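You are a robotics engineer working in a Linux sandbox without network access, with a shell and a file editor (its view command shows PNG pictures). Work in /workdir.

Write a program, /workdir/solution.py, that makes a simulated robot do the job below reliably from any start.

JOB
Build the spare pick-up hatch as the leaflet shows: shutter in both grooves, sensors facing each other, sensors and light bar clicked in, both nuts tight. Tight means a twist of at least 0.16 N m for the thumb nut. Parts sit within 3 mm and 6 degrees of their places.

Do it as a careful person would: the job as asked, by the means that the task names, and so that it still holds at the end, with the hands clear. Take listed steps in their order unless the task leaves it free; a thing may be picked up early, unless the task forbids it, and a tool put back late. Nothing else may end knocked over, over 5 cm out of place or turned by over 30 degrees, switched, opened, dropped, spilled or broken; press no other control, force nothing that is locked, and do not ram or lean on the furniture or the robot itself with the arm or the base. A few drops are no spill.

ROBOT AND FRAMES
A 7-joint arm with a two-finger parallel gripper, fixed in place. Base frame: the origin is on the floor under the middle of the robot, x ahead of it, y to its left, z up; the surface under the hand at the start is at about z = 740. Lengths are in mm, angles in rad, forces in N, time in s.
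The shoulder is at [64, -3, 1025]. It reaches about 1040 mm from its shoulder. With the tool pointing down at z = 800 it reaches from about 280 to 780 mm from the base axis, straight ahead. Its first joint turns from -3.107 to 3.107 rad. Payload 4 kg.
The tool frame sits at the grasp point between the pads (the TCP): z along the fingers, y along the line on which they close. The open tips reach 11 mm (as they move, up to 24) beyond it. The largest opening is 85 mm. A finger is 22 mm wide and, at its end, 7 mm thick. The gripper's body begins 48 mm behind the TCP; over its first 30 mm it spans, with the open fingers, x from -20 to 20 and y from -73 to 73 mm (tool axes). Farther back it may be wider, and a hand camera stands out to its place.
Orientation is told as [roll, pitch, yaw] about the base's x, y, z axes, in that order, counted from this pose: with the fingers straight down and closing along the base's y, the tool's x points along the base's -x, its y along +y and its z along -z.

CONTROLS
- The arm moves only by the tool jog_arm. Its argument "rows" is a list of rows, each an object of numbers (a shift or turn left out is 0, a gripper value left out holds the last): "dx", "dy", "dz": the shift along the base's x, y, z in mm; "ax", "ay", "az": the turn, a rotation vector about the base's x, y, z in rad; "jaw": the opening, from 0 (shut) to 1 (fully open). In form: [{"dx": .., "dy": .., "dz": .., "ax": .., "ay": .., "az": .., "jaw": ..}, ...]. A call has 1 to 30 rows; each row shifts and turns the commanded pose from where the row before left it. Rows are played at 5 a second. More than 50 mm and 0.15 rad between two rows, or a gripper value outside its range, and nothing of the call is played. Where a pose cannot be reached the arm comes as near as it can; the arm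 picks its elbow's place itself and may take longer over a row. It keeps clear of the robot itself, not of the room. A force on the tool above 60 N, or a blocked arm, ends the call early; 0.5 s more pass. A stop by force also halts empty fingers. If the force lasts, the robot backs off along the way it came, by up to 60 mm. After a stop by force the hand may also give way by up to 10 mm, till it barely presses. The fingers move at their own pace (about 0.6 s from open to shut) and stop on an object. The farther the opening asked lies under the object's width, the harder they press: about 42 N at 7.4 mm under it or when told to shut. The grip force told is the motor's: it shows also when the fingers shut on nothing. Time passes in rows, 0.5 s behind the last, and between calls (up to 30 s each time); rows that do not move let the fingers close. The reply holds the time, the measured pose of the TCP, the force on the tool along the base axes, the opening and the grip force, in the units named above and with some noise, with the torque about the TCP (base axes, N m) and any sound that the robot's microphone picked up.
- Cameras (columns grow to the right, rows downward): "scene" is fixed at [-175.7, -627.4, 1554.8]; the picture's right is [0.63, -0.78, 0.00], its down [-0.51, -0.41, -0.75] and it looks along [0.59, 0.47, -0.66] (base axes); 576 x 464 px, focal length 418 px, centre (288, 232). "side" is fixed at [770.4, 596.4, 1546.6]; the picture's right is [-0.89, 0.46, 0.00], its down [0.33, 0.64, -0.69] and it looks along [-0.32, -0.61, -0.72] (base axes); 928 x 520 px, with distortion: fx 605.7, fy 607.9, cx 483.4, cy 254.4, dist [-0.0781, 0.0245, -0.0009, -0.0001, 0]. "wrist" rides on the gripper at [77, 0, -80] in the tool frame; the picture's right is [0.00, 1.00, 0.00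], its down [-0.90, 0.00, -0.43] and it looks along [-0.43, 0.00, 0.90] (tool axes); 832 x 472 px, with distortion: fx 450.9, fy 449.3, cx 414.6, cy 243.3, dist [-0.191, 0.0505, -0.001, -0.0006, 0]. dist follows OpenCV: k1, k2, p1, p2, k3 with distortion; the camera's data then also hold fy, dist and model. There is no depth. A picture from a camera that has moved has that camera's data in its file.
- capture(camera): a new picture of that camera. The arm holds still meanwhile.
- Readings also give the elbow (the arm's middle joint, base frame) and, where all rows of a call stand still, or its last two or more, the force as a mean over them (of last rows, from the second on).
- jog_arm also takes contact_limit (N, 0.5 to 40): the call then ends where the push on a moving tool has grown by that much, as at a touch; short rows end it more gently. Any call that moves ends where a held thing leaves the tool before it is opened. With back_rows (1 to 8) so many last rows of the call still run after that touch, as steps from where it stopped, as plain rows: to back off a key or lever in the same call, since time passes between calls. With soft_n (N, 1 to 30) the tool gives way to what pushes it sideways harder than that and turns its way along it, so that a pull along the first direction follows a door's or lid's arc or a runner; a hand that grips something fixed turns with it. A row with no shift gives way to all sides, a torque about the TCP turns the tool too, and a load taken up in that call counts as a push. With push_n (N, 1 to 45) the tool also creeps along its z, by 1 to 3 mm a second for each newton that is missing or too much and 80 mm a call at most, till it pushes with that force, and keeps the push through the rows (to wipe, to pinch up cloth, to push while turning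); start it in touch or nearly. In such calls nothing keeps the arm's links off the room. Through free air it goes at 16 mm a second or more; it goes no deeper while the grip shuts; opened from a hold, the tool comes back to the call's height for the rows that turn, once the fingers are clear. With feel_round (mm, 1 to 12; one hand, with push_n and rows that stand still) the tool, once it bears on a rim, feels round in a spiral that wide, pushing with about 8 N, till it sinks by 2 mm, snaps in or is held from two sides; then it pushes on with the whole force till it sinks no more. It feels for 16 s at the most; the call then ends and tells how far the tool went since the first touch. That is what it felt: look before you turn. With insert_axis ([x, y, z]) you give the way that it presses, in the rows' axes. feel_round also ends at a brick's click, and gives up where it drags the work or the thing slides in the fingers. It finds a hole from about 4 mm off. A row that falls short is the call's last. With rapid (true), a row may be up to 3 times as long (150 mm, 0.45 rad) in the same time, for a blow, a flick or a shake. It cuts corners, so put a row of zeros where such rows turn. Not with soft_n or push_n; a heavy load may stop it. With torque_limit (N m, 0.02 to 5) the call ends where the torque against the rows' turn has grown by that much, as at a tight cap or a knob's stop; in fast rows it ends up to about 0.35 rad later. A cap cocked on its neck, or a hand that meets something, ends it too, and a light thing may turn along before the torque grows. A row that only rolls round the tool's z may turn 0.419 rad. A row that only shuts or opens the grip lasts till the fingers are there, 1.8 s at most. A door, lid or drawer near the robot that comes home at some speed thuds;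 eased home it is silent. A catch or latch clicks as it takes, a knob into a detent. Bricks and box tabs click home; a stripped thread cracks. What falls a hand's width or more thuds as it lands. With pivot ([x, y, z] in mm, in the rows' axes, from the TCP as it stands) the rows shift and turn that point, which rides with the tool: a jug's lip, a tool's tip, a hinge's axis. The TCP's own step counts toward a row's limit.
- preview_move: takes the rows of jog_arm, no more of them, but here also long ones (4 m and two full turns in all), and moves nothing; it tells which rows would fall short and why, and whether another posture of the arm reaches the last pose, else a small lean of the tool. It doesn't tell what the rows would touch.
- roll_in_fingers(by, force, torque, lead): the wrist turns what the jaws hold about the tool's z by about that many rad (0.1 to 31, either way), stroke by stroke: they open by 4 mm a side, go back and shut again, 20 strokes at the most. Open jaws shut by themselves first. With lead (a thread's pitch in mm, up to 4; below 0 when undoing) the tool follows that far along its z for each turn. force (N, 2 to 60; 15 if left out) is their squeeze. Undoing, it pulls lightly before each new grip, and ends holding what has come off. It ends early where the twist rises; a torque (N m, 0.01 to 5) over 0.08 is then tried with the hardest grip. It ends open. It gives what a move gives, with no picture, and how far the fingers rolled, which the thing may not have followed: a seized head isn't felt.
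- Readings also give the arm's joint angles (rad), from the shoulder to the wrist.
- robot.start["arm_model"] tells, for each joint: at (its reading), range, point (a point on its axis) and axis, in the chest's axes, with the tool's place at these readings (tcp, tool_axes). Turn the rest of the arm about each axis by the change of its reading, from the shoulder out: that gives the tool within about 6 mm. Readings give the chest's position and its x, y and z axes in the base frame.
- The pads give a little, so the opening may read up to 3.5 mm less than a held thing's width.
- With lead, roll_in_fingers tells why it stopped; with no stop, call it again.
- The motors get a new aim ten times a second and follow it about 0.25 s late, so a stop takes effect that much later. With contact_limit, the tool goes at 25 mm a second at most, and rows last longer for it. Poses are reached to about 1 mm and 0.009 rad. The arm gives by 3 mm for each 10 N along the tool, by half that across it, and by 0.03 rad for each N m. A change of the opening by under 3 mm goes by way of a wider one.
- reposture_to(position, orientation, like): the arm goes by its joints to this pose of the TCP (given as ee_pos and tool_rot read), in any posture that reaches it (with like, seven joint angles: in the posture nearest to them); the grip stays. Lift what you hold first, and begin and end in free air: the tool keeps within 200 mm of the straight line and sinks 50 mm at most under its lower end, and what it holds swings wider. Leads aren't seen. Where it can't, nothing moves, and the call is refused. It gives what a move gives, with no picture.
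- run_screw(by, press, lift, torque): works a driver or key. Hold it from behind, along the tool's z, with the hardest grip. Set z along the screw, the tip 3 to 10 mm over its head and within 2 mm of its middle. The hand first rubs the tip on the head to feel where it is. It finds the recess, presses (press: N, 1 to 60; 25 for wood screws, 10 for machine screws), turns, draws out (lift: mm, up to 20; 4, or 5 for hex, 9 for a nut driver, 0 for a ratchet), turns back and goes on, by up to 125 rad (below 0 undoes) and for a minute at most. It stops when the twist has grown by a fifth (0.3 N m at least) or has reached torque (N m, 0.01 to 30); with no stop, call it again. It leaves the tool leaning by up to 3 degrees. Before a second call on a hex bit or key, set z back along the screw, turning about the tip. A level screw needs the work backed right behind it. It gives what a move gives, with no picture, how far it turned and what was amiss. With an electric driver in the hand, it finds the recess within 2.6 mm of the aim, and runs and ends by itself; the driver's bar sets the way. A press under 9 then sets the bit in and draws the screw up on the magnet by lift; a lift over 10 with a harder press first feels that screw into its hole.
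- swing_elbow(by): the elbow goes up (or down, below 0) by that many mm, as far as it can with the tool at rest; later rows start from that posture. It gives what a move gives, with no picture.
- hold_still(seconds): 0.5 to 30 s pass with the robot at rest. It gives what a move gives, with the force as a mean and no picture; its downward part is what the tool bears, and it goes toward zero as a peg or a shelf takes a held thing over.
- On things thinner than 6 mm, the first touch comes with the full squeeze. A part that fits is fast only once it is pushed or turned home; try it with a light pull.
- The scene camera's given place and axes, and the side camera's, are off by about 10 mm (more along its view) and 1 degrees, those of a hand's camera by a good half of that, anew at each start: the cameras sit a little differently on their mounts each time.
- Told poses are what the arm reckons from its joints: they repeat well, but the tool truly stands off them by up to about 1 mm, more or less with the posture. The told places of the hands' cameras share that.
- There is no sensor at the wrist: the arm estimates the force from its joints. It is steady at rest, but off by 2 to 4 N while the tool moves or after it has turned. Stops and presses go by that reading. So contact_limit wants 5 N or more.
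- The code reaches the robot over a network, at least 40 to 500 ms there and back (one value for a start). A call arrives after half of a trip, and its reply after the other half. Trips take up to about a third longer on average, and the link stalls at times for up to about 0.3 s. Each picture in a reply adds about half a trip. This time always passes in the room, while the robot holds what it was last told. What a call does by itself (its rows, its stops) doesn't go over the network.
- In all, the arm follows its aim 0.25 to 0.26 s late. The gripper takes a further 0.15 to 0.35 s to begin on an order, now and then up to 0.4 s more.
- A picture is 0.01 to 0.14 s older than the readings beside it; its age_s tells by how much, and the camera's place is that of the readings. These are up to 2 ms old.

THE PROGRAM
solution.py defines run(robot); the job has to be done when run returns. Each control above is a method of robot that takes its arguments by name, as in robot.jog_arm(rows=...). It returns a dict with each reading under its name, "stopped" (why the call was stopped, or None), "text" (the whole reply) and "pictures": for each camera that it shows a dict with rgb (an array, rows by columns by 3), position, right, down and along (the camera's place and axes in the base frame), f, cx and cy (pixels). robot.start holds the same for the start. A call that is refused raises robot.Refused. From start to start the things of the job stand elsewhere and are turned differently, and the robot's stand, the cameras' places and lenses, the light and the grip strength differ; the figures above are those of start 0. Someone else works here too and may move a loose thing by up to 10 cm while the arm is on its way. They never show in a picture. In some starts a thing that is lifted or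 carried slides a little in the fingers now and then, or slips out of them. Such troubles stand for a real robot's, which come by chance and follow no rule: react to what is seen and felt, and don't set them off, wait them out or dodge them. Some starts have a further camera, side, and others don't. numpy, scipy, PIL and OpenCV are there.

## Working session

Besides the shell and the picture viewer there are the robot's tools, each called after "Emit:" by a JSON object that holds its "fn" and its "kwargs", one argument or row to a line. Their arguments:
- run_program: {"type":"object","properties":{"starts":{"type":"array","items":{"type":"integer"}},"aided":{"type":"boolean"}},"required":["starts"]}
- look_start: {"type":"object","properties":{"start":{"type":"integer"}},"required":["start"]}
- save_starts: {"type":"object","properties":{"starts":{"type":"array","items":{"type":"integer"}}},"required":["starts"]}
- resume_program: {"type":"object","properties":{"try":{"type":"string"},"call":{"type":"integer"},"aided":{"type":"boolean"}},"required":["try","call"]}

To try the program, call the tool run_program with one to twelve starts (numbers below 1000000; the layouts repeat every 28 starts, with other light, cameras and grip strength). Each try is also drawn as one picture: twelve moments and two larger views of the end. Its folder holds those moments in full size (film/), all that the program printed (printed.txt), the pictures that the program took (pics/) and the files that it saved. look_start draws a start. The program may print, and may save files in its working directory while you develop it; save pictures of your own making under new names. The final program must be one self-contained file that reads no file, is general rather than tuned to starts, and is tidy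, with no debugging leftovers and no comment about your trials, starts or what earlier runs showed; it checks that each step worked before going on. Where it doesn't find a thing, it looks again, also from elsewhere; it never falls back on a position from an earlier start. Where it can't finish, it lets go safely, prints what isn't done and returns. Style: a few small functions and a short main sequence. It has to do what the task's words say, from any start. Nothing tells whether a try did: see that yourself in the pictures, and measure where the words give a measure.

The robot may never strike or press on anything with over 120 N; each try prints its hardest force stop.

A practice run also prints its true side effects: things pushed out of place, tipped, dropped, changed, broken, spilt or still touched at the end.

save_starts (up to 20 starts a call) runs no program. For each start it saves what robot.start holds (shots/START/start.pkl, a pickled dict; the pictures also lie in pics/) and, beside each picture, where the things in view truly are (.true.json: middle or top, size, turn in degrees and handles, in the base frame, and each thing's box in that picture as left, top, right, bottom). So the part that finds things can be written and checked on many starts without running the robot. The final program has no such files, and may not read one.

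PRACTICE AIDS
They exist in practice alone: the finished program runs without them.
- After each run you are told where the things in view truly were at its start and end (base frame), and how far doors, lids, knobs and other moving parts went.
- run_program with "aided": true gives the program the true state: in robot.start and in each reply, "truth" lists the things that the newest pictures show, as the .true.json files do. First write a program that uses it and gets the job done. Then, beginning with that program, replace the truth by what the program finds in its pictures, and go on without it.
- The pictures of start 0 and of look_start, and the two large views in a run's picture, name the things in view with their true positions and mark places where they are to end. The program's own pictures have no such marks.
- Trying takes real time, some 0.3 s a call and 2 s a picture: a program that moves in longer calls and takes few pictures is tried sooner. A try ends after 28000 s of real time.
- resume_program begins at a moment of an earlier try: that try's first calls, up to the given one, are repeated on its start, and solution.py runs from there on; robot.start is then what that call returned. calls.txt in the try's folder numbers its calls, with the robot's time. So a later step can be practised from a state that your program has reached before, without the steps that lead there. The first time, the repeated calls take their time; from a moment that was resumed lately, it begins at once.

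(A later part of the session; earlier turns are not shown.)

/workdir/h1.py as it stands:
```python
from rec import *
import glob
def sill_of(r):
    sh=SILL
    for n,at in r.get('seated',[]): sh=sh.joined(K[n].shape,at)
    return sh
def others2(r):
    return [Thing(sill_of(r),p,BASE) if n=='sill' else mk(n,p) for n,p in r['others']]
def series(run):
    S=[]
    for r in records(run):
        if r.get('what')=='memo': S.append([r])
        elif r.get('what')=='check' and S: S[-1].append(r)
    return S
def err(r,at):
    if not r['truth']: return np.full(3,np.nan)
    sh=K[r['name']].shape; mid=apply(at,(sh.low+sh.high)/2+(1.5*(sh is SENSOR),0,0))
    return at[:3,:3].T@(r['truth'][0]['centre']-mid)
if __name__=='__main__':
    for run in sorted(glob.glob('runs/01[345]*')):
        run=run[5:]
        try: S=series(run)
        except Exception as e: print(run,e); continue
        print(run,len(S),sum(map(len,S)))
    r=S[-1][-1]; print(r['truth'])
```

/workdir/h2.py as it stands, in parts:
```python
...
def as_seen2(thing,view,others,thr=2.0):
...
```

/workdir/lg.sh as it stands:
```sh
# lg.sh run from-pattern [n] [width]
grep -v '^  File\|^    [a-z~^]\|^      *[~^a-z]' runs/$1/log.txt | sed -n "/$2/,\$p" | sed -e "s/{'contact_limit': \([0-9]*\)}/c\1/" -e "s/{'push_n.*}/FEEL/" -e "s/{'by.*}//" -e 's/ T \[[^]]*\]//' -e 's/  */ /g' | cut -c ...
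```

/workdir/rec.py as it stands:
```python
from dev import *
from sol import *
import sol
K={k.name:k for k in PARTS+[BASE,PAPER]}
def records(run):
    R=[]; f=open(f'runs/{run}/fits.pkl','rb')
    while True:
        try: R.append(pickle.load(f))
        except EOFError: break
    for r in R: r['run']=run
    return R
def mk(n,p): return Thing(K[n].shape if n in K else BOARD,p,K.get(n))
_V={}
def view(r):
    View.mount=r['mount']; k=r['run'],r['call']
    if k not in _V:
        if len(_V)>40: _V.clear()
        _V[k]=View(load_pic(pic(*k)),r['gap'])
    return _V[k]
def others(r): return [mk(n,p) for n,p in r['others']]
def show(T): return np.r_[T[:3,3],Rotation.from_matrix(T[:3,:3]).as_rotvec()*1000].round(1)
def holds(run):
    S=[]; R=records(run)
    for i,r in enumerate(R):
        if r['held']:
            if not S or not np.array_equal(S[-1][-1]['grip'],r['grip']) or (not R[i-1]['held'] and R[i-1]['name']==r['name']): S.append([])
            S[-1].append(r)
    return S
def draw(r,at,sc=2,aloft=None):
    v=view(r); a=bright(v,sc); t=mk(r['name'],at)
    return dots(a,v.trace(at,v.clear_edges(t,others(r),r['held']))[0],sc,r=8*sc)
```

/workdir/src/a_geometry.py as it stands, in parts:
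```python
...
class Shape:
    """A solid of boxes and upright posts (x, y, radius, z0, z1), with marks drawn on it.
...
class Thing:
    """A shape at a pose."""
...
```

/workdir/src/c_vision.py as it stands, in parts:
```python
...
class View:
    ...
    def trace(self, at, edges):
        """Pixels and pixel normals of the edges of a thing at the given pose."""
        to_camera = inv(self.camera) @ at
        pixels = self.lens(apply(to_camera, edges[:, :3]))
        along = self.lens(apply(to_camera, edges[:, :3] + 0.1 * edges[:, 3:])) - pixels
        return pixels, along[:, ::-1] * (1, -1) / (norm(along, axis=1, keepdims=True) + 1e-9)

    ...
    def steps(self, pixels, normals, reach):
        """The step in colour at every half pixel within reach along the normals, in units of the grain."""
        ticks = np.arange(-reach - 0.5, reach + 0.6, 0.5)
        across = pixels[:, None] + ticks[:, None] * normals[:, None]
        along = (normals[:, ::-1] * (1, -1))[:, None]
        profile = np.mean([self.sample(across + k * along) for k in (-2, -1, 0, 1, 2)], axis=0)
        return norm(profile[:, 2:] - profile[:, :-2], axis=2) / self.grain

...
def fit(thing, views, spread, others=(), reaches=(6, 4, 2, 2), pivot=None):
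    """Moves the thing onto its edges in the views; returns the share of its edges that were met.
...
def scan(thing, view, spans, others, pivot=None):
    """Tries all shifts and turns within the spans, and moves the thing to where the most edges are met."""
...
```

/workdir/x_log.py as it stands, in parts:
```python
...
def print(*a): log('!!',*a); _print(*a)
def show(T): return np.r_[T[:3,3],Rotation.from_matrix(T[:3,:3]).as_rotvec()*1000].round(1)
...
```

View /workdir/v/a.png

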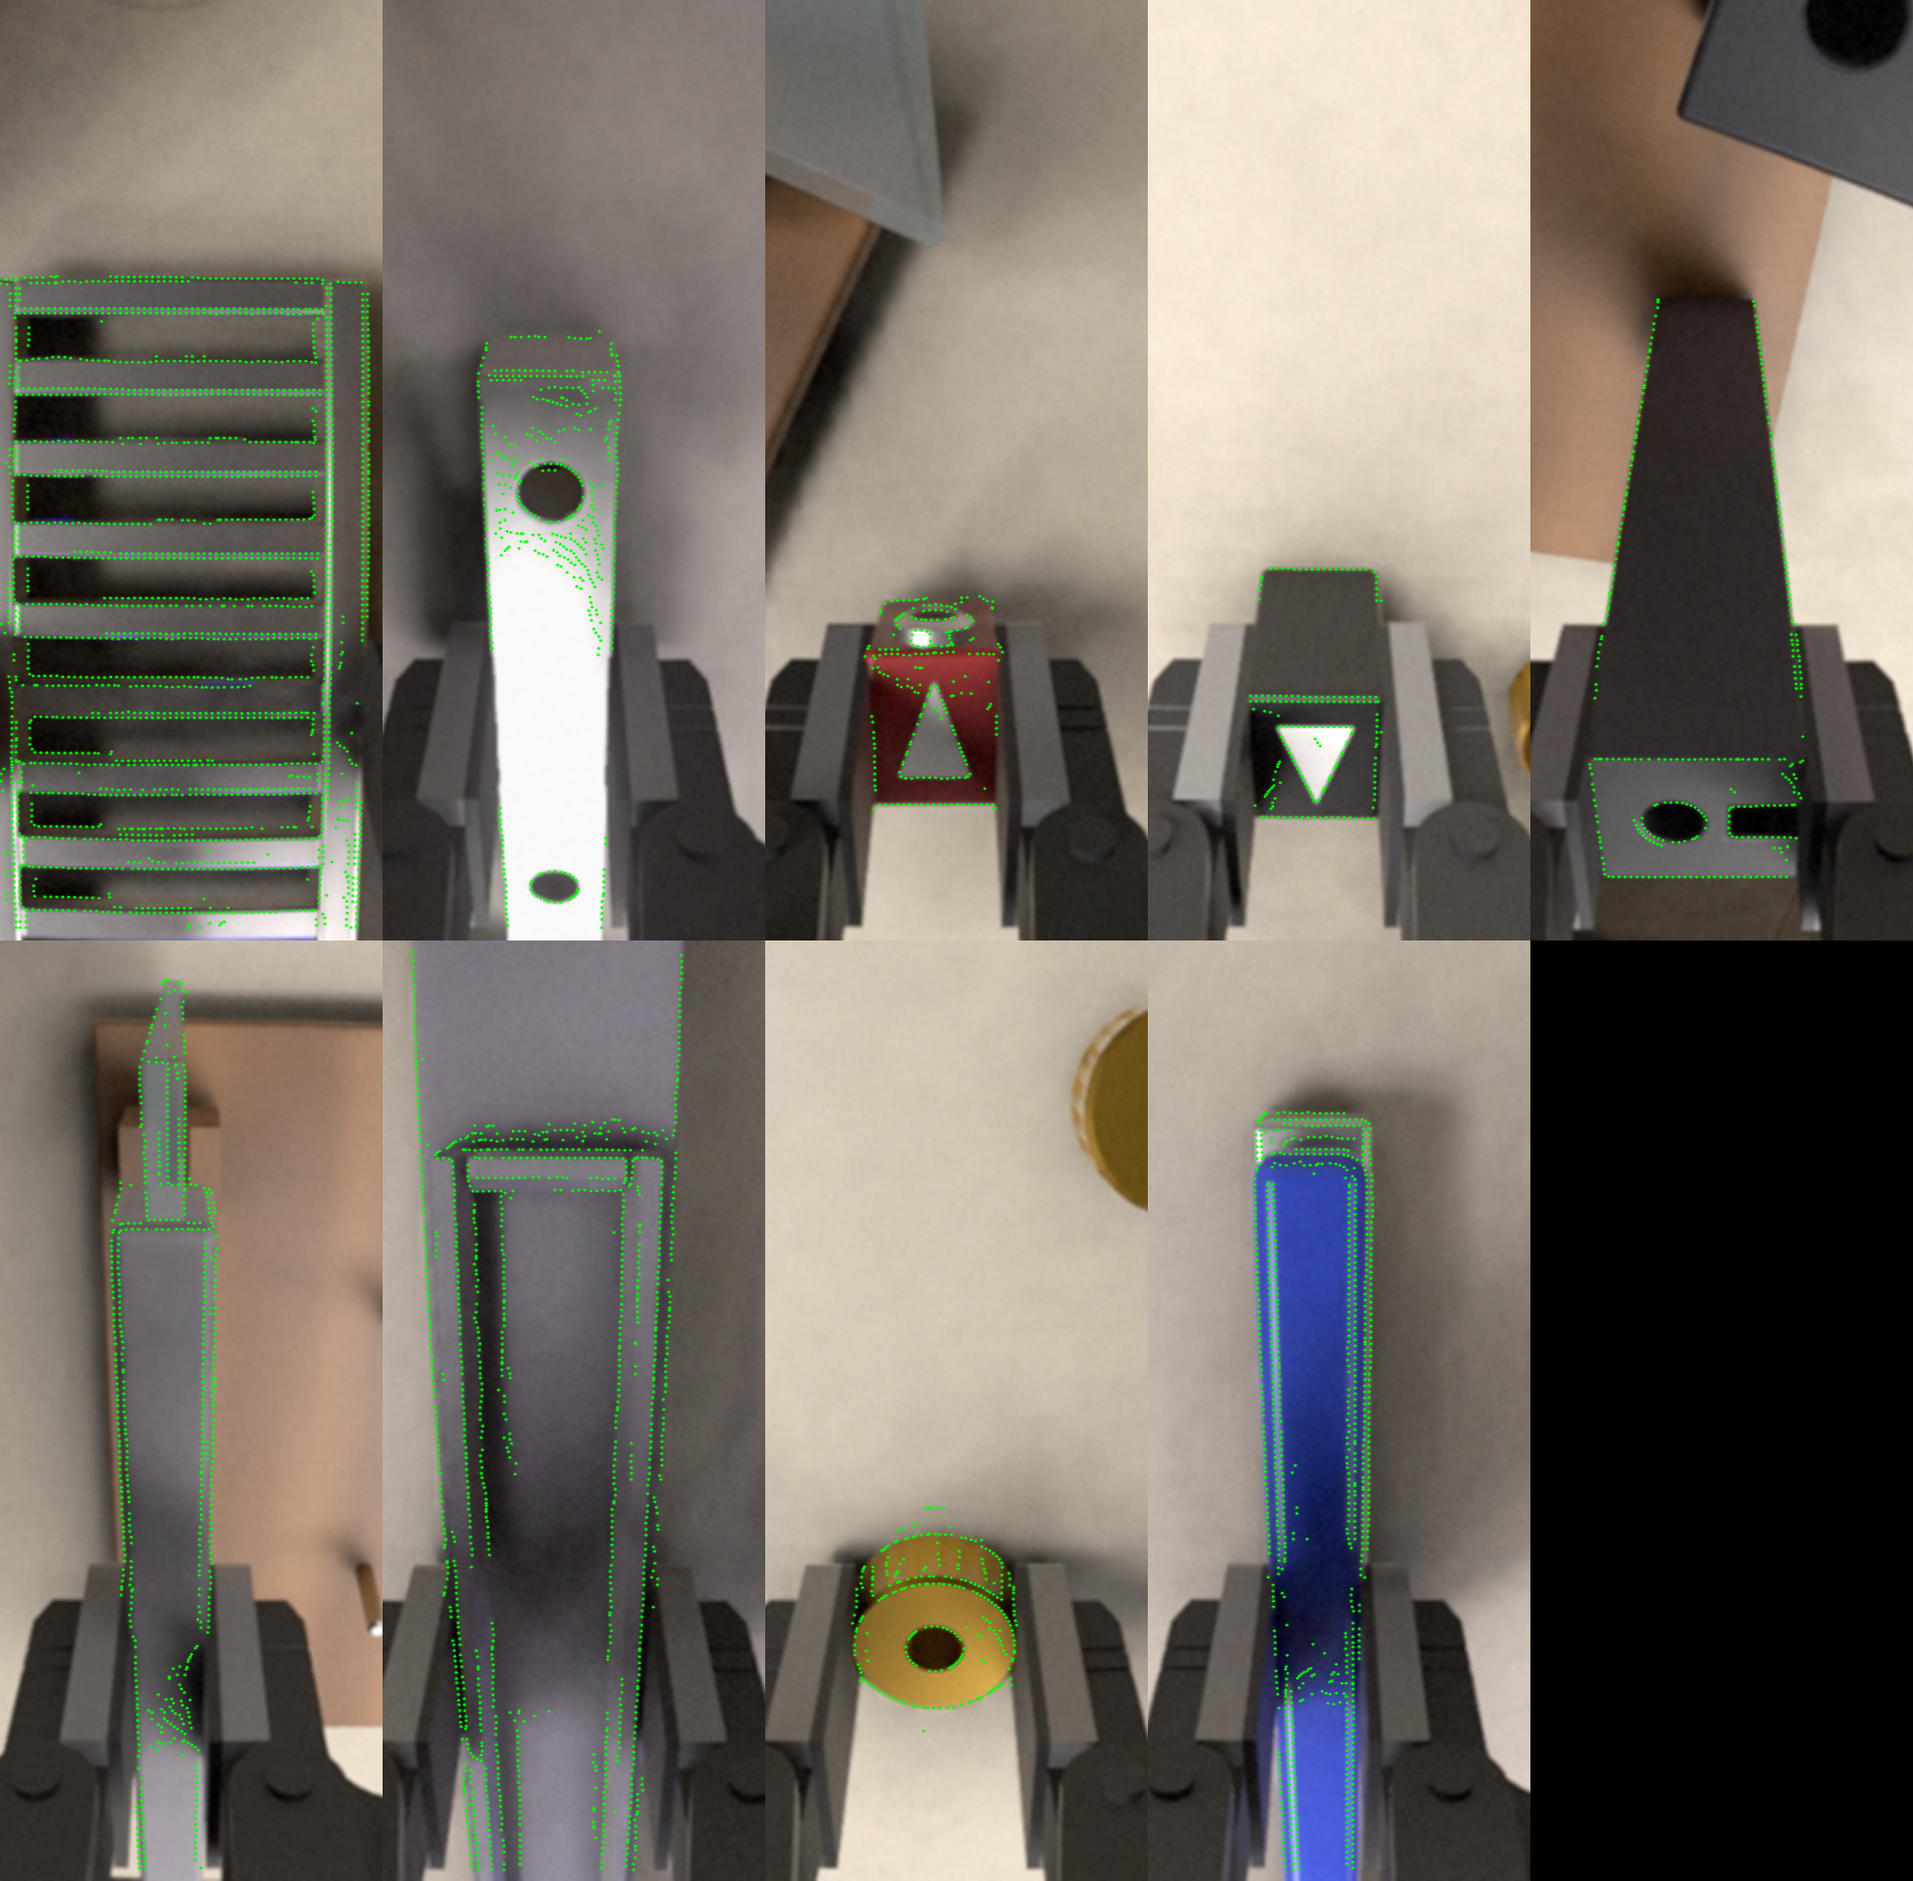

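```bash
cd /workdir && cat > h3.py <<'E'
from h2 import *
def sharp_only(sh,thing,view):
    P,N=view.trace(thing.pose,sh.edges); s=view.steps(P,N,3); mid=s[:,6]; 
    ok=(mid>1.7)&(np.minimum(s[:,:6].min(1),s[:,7:].min(1))<0.5*mid)&(np.maximum(s[:,:6].min(1),s[:,7:].min(1))<0.7*mid)
    return Shape(rough=sh.boxes,marks=[sh.edges[ok]])
SP=(0.3,0.1,2,0.001,0.01,0.001)
def tr_old(g,hold0,last,v,o,pinch):
    seen=Thing(g,v.tool@hold0); scan(seen,v,(1.5,0,10,0,0.08,0),o,pinch)
    s=fit(seen,[v],SP,o,(2.5,2),pinch); return seen.pose,s
def tr_h(g,hold0,last,v,o,pinch,m1=0.1,m2=0.1):
    best=None;S=[]
    for spans,spread,pen in ((None,(0.1,0.1,0.3,0.001,0.002,0.001),0),((0,0,9,0,0,0),(0.1,0.1,1,0.001,0.002,0.001),m1),((2,0,9,0,0.12,0),SP,m1+m2)):
        seen=Thing(g,v.tool@(hold0 if spans else last))
        if spans: scan(seen,v,spans,o,pinch)
        s=fit(seen,[v],spread,o,(2,2),pinch); S.append(s)
        if best is None or s-pen>best[0]: best=(s-pen,seen.pose,s)
    return best[1],np.array(S)
def evaluate(runs,marks,tracker,verbose=True):
    bad=n=0
    for run in runs:
        for s in series(run):
            m=s[0]; v=view(m); t=mk(m['name'],m['new']); g=marks(t,v,others2(m)); hold0=last=inv(v.tool)@m['new']; e0=err(m,m['new'])
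            for r in s[1:]:
                v=view(r); at,sup=tracker(g,hold0,last,v,others2(r),m['pinch']); last=inv(v.tool)@at
                e=err(r,at)-e0; d=show(inv(v.tool@hold0@m['pinch'])@at@m['pinch'])[[0,2,4]]; tilt=np.degrees(np.arccos(at[2,2])); tt=r['truth'][0]['tilt'] if r['truth'] else np.nan
                b=abs(e[2])>2 or abs(tilt-tt)>1.6; bad+=b; n+=1
                if b and verbose or verbose==2 and (abs(d[1])>1 or abs(d[2])>15): print('  ','BAD' if b else 'ok ',run,r['call'],r['name'],'d',d,'err',e.round(1),f'tilt {tilt:.1f} {tt}',np.round(sup,2))
    print('bad',bad,'of',n,flush=True)
dense=lambda t,v,o:sharp_only(as_seen2(t,v,o),t,v)
if __name__=='__main__':
    R=['015_start0','015_start16','015_start5']
    a=sys.argv[1]
    if a=='a':
        evaluate(R,as_seen,tr_old,0); evaluate(R,as_seen,tr_h,2)
    else:
        evaluate(R,dense,tr_old,0); evaluate(R,dense,tr_h,2)
E
(python h3.py a > o1.txt 2>&1 &) ; python h3.py b > o2.txt 2>&1; sleep 5; cat o1.txt; echo; cat o2.txt
```

```text
bad 30 of 128
   ok  015_start0 35 bay grid d [ -0.2  -0.2 -22.1] err [-0.7 -0.1  0.7] tilt 1.4 2 [0.61 0.63 0.83]
   ok  015_start0 38 bay grid d [-0.4  0.6 53.4] err [-0.4  0.2  0.3] tilt 0.6 0 [0.4  0.51 0.87]
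   BAD 015_start0 206 shutter d [0.  4.3 0.1] err [ 0.9  0.8 -4.5] tilt 1.1 1 [0.55 0.69 0.57]
   BAD 015_start0 209 shutter d [0.  4.3 0.2] err [ 0.7  0.9 -4.4] tilt 0.5 0 [0.75 0.74 0.54]
   BAD 015_start0 212 shutter d [0.  4.3 0.2] err [ 0.6  0.5 -4.4] tilt 0.6 0 [0.59 0.68 0.75]
   BAD 015_start0 215 shutter d [0.  4.3 0.2] err [ 1.1  0.6 -4.1] tilt 1.1 0 [0.37 0.38 0.54]
   BAD 015_start0 217 shutter d [0.  4.3 0.1] err [ 0.5  1.8 -4.7] tilt 1.1 1 [0.39 0.46 0.37]
   BAD 015_start0 219 shutter d [ 0.   4.3 -0. ] err [ 0.3  0.8 -4. ] tilt 1.6 3 [0.56 0.55 0.58]
   BAD 015_start0 221 shutter d [ 0.   4.3 -0.2] err [ 0.6  1.3 -5.1] tilt 0.7 2 [0.66 0.65 0.48]
   BAD 015_start0 224 shutter d [ 0.   4.3 -0.3] err [ 0.8  1.2 -4.6] tilt 0.2 1 [0.63 0.6  0.66]
   BAD 015_start0 227 shutter d [-1.7  8.6  2.4] err [ -4.2   0.9 -11.4] tilt 0.8 3 [0.42 0.44 0.67]
   BAD 015_start0 229 shutter d [-1.7  8.5  2.5] err [ -5.    0.7 -11.4] tilt 1.0 3 [0.66 0.51 0.61]
   BAD 015_start0 231 shutter d [-1.7  8.5  2.5] err [ -5.1   0.4 -11. ] tilt 4.8 1 [0.69 0.42 0.61]
   BAD 015_start0 234 shutter d [-1.7  8.5  2.6] err [ -3.4   0.9 -10.6] tilt 5.5 2 [0.61 0.51 0.79]
   BAD 015_start0 237 shutter d [-1.7  8.4  2.7] err [ -3.9   1.  -10. ] tilt 10.3 7 [0.57 0.61 0.72]
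   ok  015_start16 225 head bar d [ 0.4 -0.2 86.3] err [0.1 0.  2. ] tilt 0.5 0 [0.37 0.43 0.91]
   BAD 015_start16 227 head bar d [ 0.4 -0.2 86.5] err [0.1 0.  2.1] tilt 0.5 0 [0.88 0.42 0.88]
   BAD 015_start5 200 shutter d [ 0.  -0.   0.1] err [-1.7  0.4  1.4] tilt 7.4 10 [0.65 0.73 0.74]
   BAD 015_start5 202 shutter d [ 0.  -0.1  0.2] err [-2.6  0.4  1.8] tilt 7.2 10 [0.63 0.68 0.79]
   ok  015_start5 233 head bar d [  2.   -0.1 -24.6] err [-1.8 -0.2  1.5] tilt 0.3 0 [0.6  0.77 0.91]
   ok  015_start5 235 head bar d [  2.   -0.2 -24.5] err [-2.  -0.2  1.9] tilt 0.6 0 [0.93 0.82 0.94]
   BAD 015_start5 286 light bar d [-0.   3.6  0. ] err [ 0.9  0.2 -3.4] tilt 3.2 0 [0.75 0.85 0.83]
   BAD 015_start5 289 light bar d [-0.   3.6  0. ] err [ 0.3  0.3 -3.4] tilt 3.3 0 [0.9  0.72 0.55]
   BAD 015_start5 292 light bar d [-0.   3.6  0.1] err [ 0.1  0.3 -2.7] tilt 3.2 0 [0.76 0.57 0.62]
bad 19 of 128

bad 24 of 128
   ok  015_start0 38 bay grid d [-0.5  0.5 54.2] err [-0.2  0.2  0.5] tilt 0.6 0 [0.46 0.5  0.79]
   BAD 015_start0 227 shutter d [0. 7. 0.] err [-2.4  0.9 -9.7] tilt 0.6 3 [0.42 0.59 0.59]
   BAD 015_start0 229 shutter d [ 0.   7.  -0.1] err [-3.1  0.6 -9.7] tilt 0.8 3 [0.6 0.6 0.6]
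   BAD 015_start0 231 shutter d [-0.   7.  -0.3] err [-3.2  0.3 -9.4] tilt 4.7 1 [0.58 0.56 0.59]
   BAD 015_start0 234 shutter d [ 0.   7.  -0.2] err [-1.4  0.8 -9. ] tilt 5.3 2 [0.61 0.63 0.58]
   BAD 015_start0 237 shutter d [0.1 6.8 0.3] err [-1.9  0.9 -8.3] tilt 10.2 7 [0.57 0.61 0.62]
   ok  015_start16 225 head bar d [ -0.5   1.  109.9] err [ 1.1 -0.   0.2] tilt 0.9 0 [0.4  0.51 0.66]
   ok  015_start16 227 head bar d [ -0.5   1.  109.6] err [1.2 0.  0.4] tilt 0.8 0 [0.65 0.51 0.65]
   BAD 015_start5 200 shutter d [-0.  -0.1 -0.1] err [-1.7  0.4  1.5] tilt 7.4 10 [0.53 0.62 0.64]
   BAD 015_start5 202 shutter d [-0.  -0.2  0.3] err [-2.6  0.3  1.9] tilt 7.2 10 [0.56 0.59 0.65]
   ok  015_start5 233 head bar d [-0.2  1.5 -1.1] err [ 0.4 -0.3 -0.9] tilt 1.2 0 [0.57 0.79 0.81]
   ok  015_start5 235 head bar d [-0.2  1.2 -1.2] err [ 0.3 -0.3 -0.2] tilt 1.0 0 [0.79 0.8  0.82]
   BAD 015_start5 286 light bar d [0.  0.  0.3] err [0.8 0.4 0.2] tilt 3.2 0 [0.63 0.58 0.72]
   BAD 015_start5 289 light bar d [0.  0.1 0.4] err [0.3 0.5 0.1] tilt 3.2 0 [0.65 0.51 0.7 ]
   BAD 015_start5 292 light bar d [0.1 0.1 0.3] err [0.  0.5 0.8] tilt 3.2 0 [0.57 0.45 0.73]
bad 10 of 128
```

```bash
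cd /workdir && python - <<'E'
from h1 import *
for run,name in (('015_start5','light'),('015_start0','shutter'),('015_start16','head')):
  for s in series(run):
    if name in s[0]['name']:
        for r in s: 
            v=view(r); print(r['call'],np.degrees(np.arccos(-v.tool[2,2])).round(1),v.tool[:3,3].round(1),{k:r['truth'][0][k] for k in ('centre','size','tilt','foot_top_z')})
E
```

```text
281 0.1 [636.6 220.2 772.2] {'centre': [620.0, 209.0, 749.0], 'size': [180.0, 14.0, 17.0], 'tilt': 0, 'foot_top_z': [740.0, 757.0]}
284 0.1 [385.5 449.4 977.7] {'centre': [367.0, 441.0, 954.0], 'size': [180.0, 14.0, 17.0], 'tilt': 0, 'foot_top_z': [945.0, 963.0]}
286 3.2 [386.5 448.  968.1] {'centre': [370.0, 441.0, 944.0], 'size': [180.0, 14.0, 17.0], 'tilt': 0, 'foot_top_z': [936.0, 953.0]}
289 3.3 [387.  448.2 968.1] {'centre': [370.0, 441.0, 944.0], 'size': [180.0, 14.0, 17.0], 'tilt': 0, 'foot_top_z': [936.0, 953.0]}
292 3.2 [384.3 449.2 963.4] {'centre': [367.0, 442.0, 940.0], 'size': [180.0, 14.0, 17.0], 'tilt': 0, 'foot_top_z': [931.0, 948.0]}
190 1.6 [592.5 252.9 908.7] {'centre': [584.0, 200.0, 828.0], 'size': [270.0, 10.0, 152.0], 'tilt': 1, 'foot_top_z': [752.0, 904.0]}
193 0.3 [ 649.2  -17.7 1078.9] {'centre': [594.0, -22.0, 999.0], 'size': [270.0, 10.0, 152.0], 'tilt': 0, 'foot_top_z': [922.0, 1075.0]}
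196 0.2 [ 649.1  -15.  1050.7] {'centre': [594.0, -21.0, 970.0], 'size': [270.0, 10.0, 152.0], 'tilt': 0, 'foot_top_z': [894.0, 1046.0]}
199 0.2 [648.7 -15.4 971.7] {'centre': [594.0, -21.0, 891.0], 'size': [270.0, 10.0, 152.0], 'tilt': 0, 'foot_top_z': [815.0, 967.0]}
201 0.2 [649.3 -15.7 910. ] {'centre': [594.0, -21.0, 829.0], 'size': [270.0, 10.0, 152.0], 'tilt': 0, 'foot_top_z': [753.0, 906.0]}
204 1.2 [647.1 -18.7 909.4] {'centre': [592.0, -23.0, 829.0], 'size': [270.0, 10.0, 152.0], 'tilt': 1, 'foot_top_z': [753.0, 905.0]}
206 1.1 [ 647.3  -18.5 1047.2] {'centre': [592.0, -23.0, 967.0], 'size': [270.0, 10.0, 152.0], 'tilt': 1, 'foot_top_z': [891.0, 1043.0]}
209 0.4 [ 649.5  -17.5 1051.5] {'centre': [595.0, -23.0, 971.0], 'size': [270.0, 10.0, 152.0], 'tilt': 0, 'foot_top_z': [894.0, 1048.0]}
212 0.5 [649.6 -17.8 909.3] {'centre': [595.0, -23.0, 829.0], 'size': [270.0, 10.0, 152.0], 'tilt': 0, 'foot_top_z': [753.0, 905.0]}
215 1.1 [648.5 -16.7 908.7] {'centre': [593.0, -22.0, 829.0], 'size': [270.0, 10.0, 152.0], 'tilt': 0, 'foot_top_z': [753.0, 905.0]}
217 1.1 [ 648.9  -15.5 1068.3] {'centre': [594.0, -21.0, 988.0], 'size': [270.0, 10.0, 152.0], 'tilt': 1, 'foot_top_z': [911.0, 1065.0]}
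219 1.6 [ 646.4  -17.1 1073.9] {'centre': [595.0, -21.0, 992.0], 'size': [270.0, 10.0, 152.0], 'tilt': 3, 'foot_top_z': [909.0, 1074.0]}
221 0.7 [ 647.9  -16.8 1066.1] {'centre': [595.0, -22.0, 984.0], 'size': [270.0, 10.0, 152.0], 'tilt': 2, 'foot_top_z': [904.0, 1065.0]}
224 0.2 [ 650.   -17.6 1067. ] {'centre': [596.0, -23.0, 986.0], 'size': [270.0, 10.0, 152.0], 'tilt': 1, 'foot_top_z': [907.0, 1065.0]}
227 0.6 [ 645.6  -17.1 1064. ] {'centre': [594.0, -23.0, 981.0], 'size': [270.0, 10.0, 152.0], 'tilt': 3, 'foot_top_z': [897.0, 1065.0]}
229 0.9 [ 646.2  -16.4 1071.8] {'centre': [595.0, -22.0, 989.0], 'size': [270.0, 10.0, 152.0], 'tilt': 3, 'foot_top_z': [906.0, 1073.0]}
231 4.7 [ 650.6  -17.6 1070.8] {'centre': [594.0, -23.0, 992.0], 'size': [270.0, 10.0, 152.0], 'tilt': 1, 'foot_top_z': [914.0, 1069.0]}
234 5.3 [ 650.1  -16.8 1062.6] {'centre': [591.0, -23.0, 985.0], 'size': [270.0, 10.0, 152.0], 'tilt': 2, 'foot_top_z': [904.0, 1065.0]}
237 10.2 [ 661.7  -14.4 1043.8] {'centre': [597.0, -22.0, 972.0], 'size': [270.0, 10.0, 152.0], 'tilt': 7, 'foot_top_z': [879.0, 1064.0]}
216 0.2 [ 561.2 -270.8  767.6] {'centre': [537.0, -271.0, 751.0], 'size': [310.0, 26.0, 23.0], 'tilt': 0, 'foot_top_z': [740.0, 763.0]}
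219 0.6 [611.   -9.8 974.2] {'centre': [587.0, -7.0, 959.0], 'size': [310.0, 26.0, 23.0], 'tilt': 1, 'foot_top_z': [946.0, 971.0]}
222 0.2 [614.4  -9.7 964.7] {'centre': [590.0, -6.0, 949.0], 'size': [310.0, 26.0, 23.0], 'tilt': 0, 'foot_top_z': [937.0, 960.0]}
225 5.4 [609.2  -8.9 940. ] {'centre': [587.0, -6.0, 925.0], 'size': [310.0, 26.0, 23.0], 'tilt': 0, 'foot_top_z': [913.0, 936.0]}
227 5.5 [609.1  -8.9 939.9] {'centre': [587.0, -6.0, 925.0], 'size': [310.0, 26.0, 23.0], 'tilt': 0, 'foot_top_z': [913.0, 936.0]}
```

```bash
cd /workdir && python - <<'E'
from h1 import *
for run in ('015_start16','015_start5'):
  for s in series(run):
    if 'nut' in s[0]['name']:
        for r in s[:7]: 
            v=view(r); sill=[p for n,p in r['others'] if n=='sill'][0]
            print(r['call'],np.degrees(np.arccos(-v.tool[2,2])).round(1),v.tool[:3,3].round(1),'est foot',r['new'][2,3].round(1),'in sill',(inv(sill)@r['new'])[:3,3].round(1),'sill',show(sill)[2:5],{k:r['truth'][0][k] for k in ('centre','tilt','foot_top_z')})
E
sh lg.sh 015_start5 '== thumb' 26; sh lg.sh 015_start13 '== bay' 12; sed -n 25,45p runs/015_start13/calls.txt | cut -c1-200
```

```text
237 0.2 [436.9 131.8 767.3] est foot 740.4 in sill [-162.6  187.7   -1.1] sill [740.7  -0.2   5.8] {'centre': [437.0, 133.0, 746.0], 'tilt': 0, 'foot_top_z': [740.0, 752.0]}
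240 0.4 [444.8   8.1 975.3] est foot 948.4 in sill [-143.3   65.2  207. ] sill [740.7  -0.2   5.8] {'centre': [445.0, 9.0, 954.0], 'tilt': 0, 'foot_top_z': [948.0, 960.0]}
243 0.5 [443.4   8.4 965.7] est foot 938.4 in sill [-144.    64.7  196.9] sill [740.6  -0.3   5.9] {'centre': [444.0, 9.0, 945.0], 'tilt': 2, 'foot_top_z': [938.0, 951.0]}
246 0.5 [443.4   8.1 962.8] est foot 935.9 in sill [-143.9   65.   194.5] sill [740.6  -0.3   5.9] {'centre': [444.0, 9.0, 943.0], 'tilt': 0, 'foot_top_z': [937.0, 949.0]}
259 0.1 [487.7  99.8 766.6] est foot 740.1 in sill [-107.7  160.    -1. ] sill [740.4   0.8   5.9] {'centre': [488.0, 101.0, 746.0], 'tilt': 0, 'foot_top_z': [740.0, 752.0]}
262 0.5 [728.8 -22.1 972.7] est foot 946.1 in sill [143.4  64.8 206.6] sill [740.4   0.8   5.9] {'centre': [729.0, -21.0, 952.0], 'tilt': 0, 'foot_top_z': [946.0, 958.0]}
265 0.6 [729.  -22.1 963.4] est foot 936.8 in sill [142.7  65.  197.2] sill [740.5   0.1   6.2] {'centre': [729.0, -21.0, 943.0], 'tilt': 0, 'foot_top_z': [937.0, 949.0]}
268 1.1 [728.4 -22.2 963.5] est foot 937.5 in sill [143.4  64.9 197.9] sill [740.5   0.1   6.2] {'centre': [729.0, -21.0, 943.0], 'tilt': 0, 'foot_top_z': [937.0, 949.0]}
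270 1.3 [728.8 -22.  971.1] est foot 945.1 in sill [143.8  65.2 205.6] sill [740.5   0.1   6.2] {'centre': [729.0, -21.0, 950.0], 'tilt': 0, 'foot_top_z': [944.0, 956.0]}
272 0.4 [727.8 -22.4 967. ] est foot 941.0 in sill [142.1  64.7 201.3] sill [740.7  -0.7   6.7] {'centre': [727.0, -22.0, 946.0], 'tilt': 1, 'foot_top_z': [940.0, 952.0]}
275 0.4 [728.9 -22.3 963.3] est foot 936.7 in sill [142.2  64.4 197. ] sill [740.8  -1.2   7. ] {'centre': [729.0, -21.0, 943.0], 'tilt': 0, 'foot_top_z': [937.0, 949.0]}
245 0.2 [174.9 434.2 767.3] est foot 740.3 in sill [-176.6  143.5   -1.2] sill [741.4   0.3   0.5] {'centre': [174.0, 435.0, 746.0], 'tilt': 0, 'foot_top_z': [740.0, 752.0]}
248 0.1 [239.6 378.  975.5] est foot 948.5 in sill [-142.8   65.   207.1] sill [741.4   0.3   0.5] {'centre': [239.0, 379.0, 954.0], 'tilt': 0, 'foot_top_z': [948.0, 960.0]}
251 0.2 [239.4 379.1 964. ] est foot 936.4 in sill [-142.6   65.1  195. ] sill [741.4   0.5   0.1] {'centre': [239.0, 380.0, 943.0], 'tilt': 0, 'foot_top_z': [937.0, 949.0]}
263 0.0 [210.  503.2 767.5] est foot 740.5 in sill [-114.2  190.1   -1. ] sill [741.5   1.2  -0.6] {'centre': [210.0, 504.0, 746.0], 'tilt': 0, 'foot_top_z': [740.0, 752.0]}
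266 0.1 [496.4 501.9 975.4] est foot 948.4 in sill [143.3  64.7 206.7] sill [741.5   1.2  -0.6] {'centre': [496.0, 503.0, 954.0], 'tilt': 0, 'foot_top_z': [948.0, 960.0]}
269 0.1 [497.4 502.2 963.7] est foot 937.0 in sill [143.5  64.7 195.4] sill [741.4   1.2  -0.6] {'centre': [497.0, 503.0, 943.0], 'tilt': 0, 'foot_top_z': [937.0, 949.0]}
== thumb nut [174.4 434.2 740.3 0. 0. 680.9] call 238 t 479.4
 take w 23.8 47.8 tool [ 0. 0. 26.8] axis [ 0. 0. -1.] wrist [451.99 0.57 0.15]
 #241 fit thumb nut 0.81 [-0.1 -0. 0. -0. 0. 0. ] true-est [ 0.8 -0.4 0.3] tilt 0
 #245 memo 0.99 82 [ 0.5 -0. 0. ] true-est [ 0.3 -1. 0.3] tilt 0
 offset [2.3 0.5]
 #248 hold 1.00 [0. 0. 1.] true-est [ 0.2 -0.8 0.5] tilt 0
 #248 fit sill 0.81 [-0.4 0.4 0. 0.1 -0.5 0.3] true-est [ 1. -0.2 0.9] tilt 0
 #251 hold 1.00 [-0.9 -0.5 3.8] true-est [ 1.2 -0.6 -0.6] tilt 0
 lower to -3: 4.5 [ 0.4 0.1 4.4 -2.3 6.6 1.5] F [-2.3, -1.0, 0.4]
 #252 roll 0 562.4 [238.4, 379.4, 961.2] F [0.1, 1.6, -1.2] gap 35.6 0.1 fingers rolled: 15.533 strokes: 6
 #253 roll 0 632.9 [238.7, 379.2, 960.0] F [-0.8, 1.5, -1.2] gap 35.6 0.0 fingers rolled: 15.708 strokes: 6
 #254 roll 0 669.2 [238.8, 379.7, 958.7] F [-1.1, 0.0, -1.0] gap 35.6 0.0 fingers rolled: 3.805 strokes: 4 stopped: the twist at the wrist rose to the torque asked for
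 #256 fit sill 0.80 [-0.1 0.1 0.1 0.5 -0.8 0.6] true-est [1. 0.2 1. ] tilt 0
 #256 fit thumb nut 0.79 [ 1. 0.7 0. -0.1 0. 0. ] true-est [ 0.7 -0.3 1.1] tilt 0
 seated [-142. 65.7 190.6 0. 0. 0. ]
== thumb nut [ 210.1 503.4 740.3 0. 0. 1871.1] call 256 t 670.9
 take w 23.8 47.8 tool [ 0. 0. 26.8] axis [ 0. 0. -1.] wrist [527.81 0.75 -0.2 ]
 #259 fit thumb nut 0.87 [-0.2 0. 0. 0. 0. 0. ] true-est [ 0.7 -0.4 0.3] tilt 0
 #263 memo 0.87 78 [ 0.5 -0. -0. ] true-est [ 0.2 -0.4 0.5] tilt 0
 offset [ 1.5 -1.8]
 #266 hold 0.91 [0. 0. 1.7] true-est [ 0.3 -0.7 0.4] tilt 0
 #266 fit sill 0.72 [ 0.9 -0.7 -0. 0. 0. 2.6] true-est [ 0.8 -1.1 3.7] tilt 0
 #269 hold 0.90 [-0. 0.3 -0.2] true-est [ 0.2 -0.6 0. ] tilt 0
 lower to -3: 4.8 [-0.3 -0.5 4.8 2.2 1.8 5.3] F [-0.6, -1.2, 0.9]
 #270 roll 0 754.7 [496.7, 503.3, 961.4] F [1.2, -1.6, -1.2] gap 34.7 0.1 fingers rolled: 15.708 strokes: 6
 #271 roll 0 824.9 [496.9, 503.1, 959.0] F [0.6, 0.0, -0.4] gap 34.7 0.0 fingers rolled: 15.708 strokes: 6
== bay grid [ 355.7 -431.1 740.7 0. 0. 2169.9] call 21 t 38.5
 take w 56.0 80.0 tool [ 0. 0. 25.5] axis [ 0. 0. -1.] wrist [525.21 0.74 -0. ]
 #25 fit bay grid 0.94 [-0.7 0. 0. -0. -0.2 1.7] true-est [-0.6 -0.3 0.7] tilt 0
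 #29 memo 0.77 760 [ 0.3 -0.2 0.1] true-est [-0.9 -0.5 0.8] tilt 0
 #31 jog_ 29 95.8 [438.2, -97.4, 961.2] F [0.8, 0.1, -1.0] gap 16.0 3.2 heard: thud stopped in row 21: the held thing left the tool
!! bay grid: the arm did not get where it was sent
Traceback (most recent call last):
<run_path>.Failed: the arm did not get where it was sent

During handling of the above exception, another exception occurred:

Traceback (most recent call last):
25 83.4 s capture
26 84.8 s jog_arm
27 86.9 s jog_arm
28 88.9 s jog_arm
29 89.2 s capture
30 90.8 s jog_arm
31 95.8 s jog_arm
32 97.3 s jog_arm
33 99.2 s jog_arm
34 106.0 s jog_arm
35 108.7 s jog_arm
36 108.9 s capture
37 110.8 s jog_arm
38 111.1 s capture
39 113.0 s jog_arm
40 113.2 s capture
41 120.2 s jog_arm
42 120.4 s capture
43 122.8 s jog_arm
44 123.0 s capture
45 125.5 s jog_arm
```

```bash
cd /workdir && python - <<'E'
from h1 import *
for run in ('015_start16','015_start5','015_start0'):
    out=[]
    for r in records(run):
        if r['name']=='sill':
            v=view(r); n=r['new']; up=v.tool[:3,:3].T@n[:3,2]
            out.append(f"{r['call']}:z{n[2,3]-740:.1f},{n[0,2]*1e3:.0f},{n[1,2]*1e3:.0f}|tw{np.degrees(np.arctan2(v.tool[1,0],v.tool[0,0])):.0f}")
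    print(run,' '.join(out[::2]))
E
```

```text
015_start16 49:z0.4,0,0|tw-6 65:z0.4,1,-0|tw-96 86:z0.7,2,-1|tw-96 102:z0.7,3,-2|tw-6 127:z0.4,2,-2|tw-6 152:z0.2,3,-2|tw-96 165:z0.0,5,-2|tw-96 178:z0.2,5,-1|tw-6 198:z0.3,5,-1|tw-6 219:z0.6,6,-0|tw-6 240:z0.6,6,-0|tw-6 262:z0.5,6,-0|tw-6 272:z0.8,7,1|tw-6 282:z0.9,8,1|tw-6 292:z0.8,8,1|tw-6
015_start5 33:z0.4,-0,0|tw26 49:z0.7,-0,-0|tw-64 68:z0.4,2,0|tw-64 88:z0.5,3,1|tw26 114:z0.6,3,-0|tw26 136:z0.7,3,-0|tw116 173:z0.8,2,-0|tw26 192:z1.0,1,1|tw26 202:z1.2,1,1|tw25 206:z1.1,0,1|tw26 227:z1.3,1,-0|tw26 248:z1.4,0,-0|tw71 266:z1.4,-0,-1|tw71 284:z1.5,-0,-0|tw26 300:z1.5,-0,-0|tw25
015_start0 32:z0.9,-0,-0|tw7 67:z0.7,1,-0|tw-83 84:z0.8,2,0|tw-83 101:z0.9,3,1|tw7 124:z0.7,2,0|tw7 128:z0.6,2,0|tw7 153:z0.4,2,0|tw-83 172:z0.5,2,-0|tw7 193:z0.5,2,-0|tw6 217:z0.6,3,-0|tw4 221:z0.7,4,-0|tw6 231:z0.9,5,-1|tw7
```

```bash
cd /workdir && grep -h -B2 seated runs/015_start*/log.txt | grep -v '^--' | sed -e 's/true-est.*//' -e 's/  */ /g' | paste - - - | cut -c1-200; grep -h memo runs/015*/log.txt | awk '{printf "%s ",$3}'; echo; grep -h 'lower to -3' runs/014*/log.txt | awk '{printf "%s ",$4}'; head -c 1500 runs/015_start5/printed.txt; grep -n "aided\|truth" x_log.py | head
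```

```text
 #41 fit sill 0.68 [ 0.2 -0. -0.1 0. 0.3 1.3] 	 #41 fit bay grid 0.95 [-0.7 -0.2 0.3 0. 0.1 -1.6] 	 seated [ -0.7 -18.2 12.9 0. 0.1 -1.6]
 #73 fit sill 0.86 [ 0.1 0. -0.1 0. 0.3 -1. ] 	 #73 fit cup rail 0.99 [-0.7 0.3 0. -0.2 0.1 5.3] 	 seated [ -92.3 -18.7 12.6 -0.2 -0. 1576.1]
 #90 fit sill 0.86 [-0.1 0.3 0.2 0. 1.3 0.9] 	 #90 fit cup rail 0.87 [ 0.3 1.4 0.1 0. 0. -2.7] 	 seated [ 90.6 -17.7 12.7 0. 0. 1568.1]
 #112 fit sill 0.92 [-0. 0.2 -0. 0.3 -0.5 0.1] 	 #112 fit sender 0.93 [-0.1 -0.1 -0. -0.6 -0.2 -3. ] 	 seated [-130.1 -18.1 12.6 -0.6 -0.2 -3. ]
 #142 fit sill 0.77 [-0.4 -0.1 -0.2 0.5 0.1 1.7] 	 #142 fit receiver 0.85 [ 0.6 0. 0. 0.2 0.1 -2. ] 	 seated [ 129.4 -18. 12.6 -0.2 0.2 3139.6]
 #162 fit sill 0.87 [ 0.5 -0.1 0.1 -0.2 0.1 -0.4] 	 #162 fit door guide 0.93 [ 0.9 -0.4 0.1 -0.5 -0.7 3.9] 	 seated [-139.1 64.6 12.7 -0.5 -0.7 3.9]
 #183 fit sill 0.85 [ 0.3 0.3 0. 0.2 -0. -1.1] 	 #183 fit door guide 0.84 [0.5 0.4 0.1 1.2 2.3 3.7] 	 seated [ 139.5 64.6 12.7 3.6 -1.8 -3137.9]
 #55 fit sill 0.67 [ 0. -0.1 0. -0.1 0.5 1.8] 	 #55 fit bay grid 0.98 [ 1.1 1. 0.4 -0.4 -1.7 1.1] 	 seated [ -1.1 -19. 13. -2.7 0.6 -3140.5]
 #74 fit sill 0.92 [ 0.1 -0.1 -0.1 0.6 0.3 -2. ] 	 #74 fit cup rail 1.00 [-0.7 -0.9 0.1 0.1 -0.4 1.5] 	 seated [ -91.1 -18.7 12.7 0.4 -0.2 1572.3]
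 #92 fit sill 0.85 [0.2 0.3 0.3 0.8 1.5 1.8] 	 #92 fit cup rail 0.97 [ 0. -1.1 0.2 0.1 0.6 0.1] 	 seated [ 90.9 -18. 12.8 0.5 0.4 -1570.7]
 #116 fit sill 0.89 [-0.1 0.1 -0.2 -0.4 -0.4 -0.6] 	 #116 fit sender 0.97 [ 0.1 -0.1 0. -0.2 -0.2 -1.6] 	 seated [-129.9 -18.1 12.6 -0.2 -0.2 -1.6]
 #141 fit sill 0.82 [ 0.2 -0.3 -0.1 0.3 0.1 2. ] 	 #141 fit receiver 0.87 [ 0.1 0.1 0. -0.2 0.2 -0.2] 	 seated [ 129.9 -18.1 12.6 -0.3 -0.3 3141.4]
 #165 fit sill 0.88 [ 0.3 -0.5 -0.1 -0.1 0.7 -0.2] 	 #165 fit door guide 0.94 [-0.3 -1. 0.1 0. -0.9 1.6] 	 seated [-140.3 64. 12.7 0. -0.9 1.6]
 #187 fit sill 0.85 [ 0.2 -0.1 0. 0.1 -0.2 0.6] 	 #187 fit door guide 0.86 [ 0.9 0.4 0.1 1.4 0.5 -3.8] 	 seated [ 139.1 64.6 12.7 -0.9 2.2 3137.8]
 #209 fit sill 0.81 [ 0.7 0.1 0.2 -0.7 0.2 -2. ] 	 #209 fit shutter 0.94 [-0.3 0.1 -0. -0.2 -1.1 1.5] 	 seated [ 0.3 64.9 12.6 -1.7 0.4 -3140.1]
 #230 fit sill 0.82 [ 0.3 0. 0.1 -0.2 0.1 1. ] 	 #230 fit head bar 1.00 [-0.5 0.4 0. -0.3 -0.7 0.3] 	 seated [ -0.5 65.4 172.6 -0.3 -0.7 0.3]
 #251 fit sill 0.83 [-0.3 0.3 -0.2 1.1 0. -1.2] 	 #251 fit thumb nut 1.00 [-0.3 0.5 -0.1 -0.1 0. -0. ] 	 seated [-143.2 64.4 190.5 0. 0. 0. ]
 #39 fit sill 0.64 [ 0.4 -0.3 0.1 0.1 0. 4. ] 	 #39 fit bay grid 0.99 [ 0.6 -0.4 0.4 0. -0.9 -3.2] 	 seated [ 0.6 -18.4 13. 0. -0.9 -3.2]
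 #58 fit sill 0.76 [ 0.2 0.3 -0.3 0.4 0.3 1. ] 	 #58 fit cup rail 0.98 [ 1. 0.3 0.1 -0.1 0.1 -1.7] 	 seated [ -92.3 -17. 12.7 -0.1 -0. 1569.1]
 #77 fit sill 0.90 [-0.4 -0. 0.2 0.3 1.7 1.5] 	 #77 fit cup rail 0.96 [-0.4 -0.9 0.1 0.2 0.2 0.3] 	 seated [ 91.1 -17.6 12.7 0.3 0. -1570.5]
 #102 fit sill 0.84 [ 0. -0.1 0.1 0.3 -0.3 0.2] 	 #102 fit sender 0.94 [ 0.1 0.2 0. -0.2 -0.2 -0.9] 	 seated [-129.9 -17.8 12.6 -0.2 -0.2 -0.9]
 #125 fit sill 0.88 [-0.1 -0.1 -0. 0.4 -0.1 3. ] 	 #125 fit receiver 0.86 [ 0.6 0. 0. 0.1 0.1 -1.9] 	 seated [ 129.4 -18. 12.6 -0.1 0.1 3139.7]
 #145 fit sill 0.84 [ 0.1 -0.1 0. -0.3 -0.6 -0.2] 	 #145 fit door guide 0.92 [ 1.1 1.3 0.1 -0.2 -1.4 1.8] 	 seated [-138.9 66.3 12.7 -0.2 -1.4 1.8]
 #182 fit sill 0.87 [ 0.2 0.3 0.1 -0.6 -0.3 -0.7] 	 #182 fit door guide 0.87 [ 0.7 0.1 0. 1.3 -0.9 0.7] 	 seated [ 139.3 64.9 12.6 -1.4 -2.1 -3140.9]
 #217 fit sill 0.87 [ 0.1 -0. 0.1 0.9 -0. 2.8] 	 #217 fit shutter 0.92 [-0.1 0.4 -0. -0.1 -0. -4.1] 	 seated [-0.1 65.4 12.6 -0.1 -0. -4.1]
 #238 fit sill 0.88 [-0.2 -0. 0. 0. -0.1 0.2] 	 #238 fit head bar 0.85 [-1.2 1.3 0. -0.1 -0.2 -0.4] 	 seated [ -1.2 66.3 172.6 -0.1 -0.2 -0.4]
 #256 fit sill 0.80 [-0.1 0.1 0.1 0.5 -0.8 0.6] 	 #256 fit thumb nut 0.79 [ 1. 0.7 0. -0.1 0. 0. ] 	 seated [-142. 65.7 190.6 0. 0. 0. ]
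 #274 fit sill 0.76 [ 0.4 -0.1 -0.2 -1. 0.2 -1.6] 	 #274 fit thumb nut 0.79 [ 0.1 0.3 0. 0. 0.1 -0. ] 	 seated [142.7 65.1 190.6 0. 0. 0. ]
 #300 fit sill 0.84 [ 0.2 -0. 0. -0.6 -0.2 0.2] 	 #300 fit light bar 0.78 [-0. 0.1 0. -0. -0. 0.8] 	 seated [ -0. 65.1 190.6 -0. -0. 0.8]
0.82 0.81 0.83 0.89 0.98 0.83 0.71 0.91 0.77 0.82 0.76 0.83 0.81 0.99 0.88 0.88 0.83 0.65 0.93 0.98 0.83 0.86 0.77 0.93 1.00 0.84 0.78 0.81 0.70 0.70 0.99 0.87 0.64 
1.2 1.7 2.0 0.7 3.3 0.3 2.0 5.8 5.7 5.6 5.8 5.9 6.0 1.3 2.0 3.6 -1.0 1.9 2.2 2.2 4.8 4.8 4.5 5.9 4.5 4.5 1.1 2.0 11.5 11.9 11.2 0.9 -1.3 -2.1 1.3 1.2 1.2 1.0 0.7 0.7 1.2 89.5 1.3 5.1 4.0 1.6 5.2 4.4 4.2 4.3 14.6 9.3 16.1 16.2 door guide: the arm did not get where it was sent
5:_STD=('time','ee_pos','tool_rot','wrist_force','ft_torque','finger_gap','grip_force','joint angles','elbow','chest position','chest axes','truth','mean force')
12:            if name=='capture': s.pics+=1; s.last=r.get('truth',[]); return r
29:def _truth(self,thing,view):
35:    _pk.dump(dict(call=self.arm.robot.n,what=what,name=nm(thing),held=held,old=old,new=thing.pose,support=s,gap=view.gap,mount=View.mount,others=[(nm(t),t.pose) for t in self.others(thing)],truth=T,seated=list(_SEATED),grip=self.grip.tool if held else None,pinch=self.grip.pinch if held else None),_REC); _REC.flush()
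45:    old=thing.pose; s=_refit(self,thing,view,*a,**k); T,tr=_truth(self,thing,view); _rec(self,thing,view,old,s,T,'refit')
50:    view,s=out=_check(self); old=view.tool@self.gripped.pose; T,tr=_truth(self,self.held,view); _rec(self,self.held,view,old,s,T,'check'); p=self.grip.pinch
55:    h=self.hold; s=_memo(self); view=self.arm.view; old=view.tool@h; T,tr=_truth(self,self.held,view); _rec(self,self.held,view,old,s,T,'memo'); p=self.grip.pinch
```

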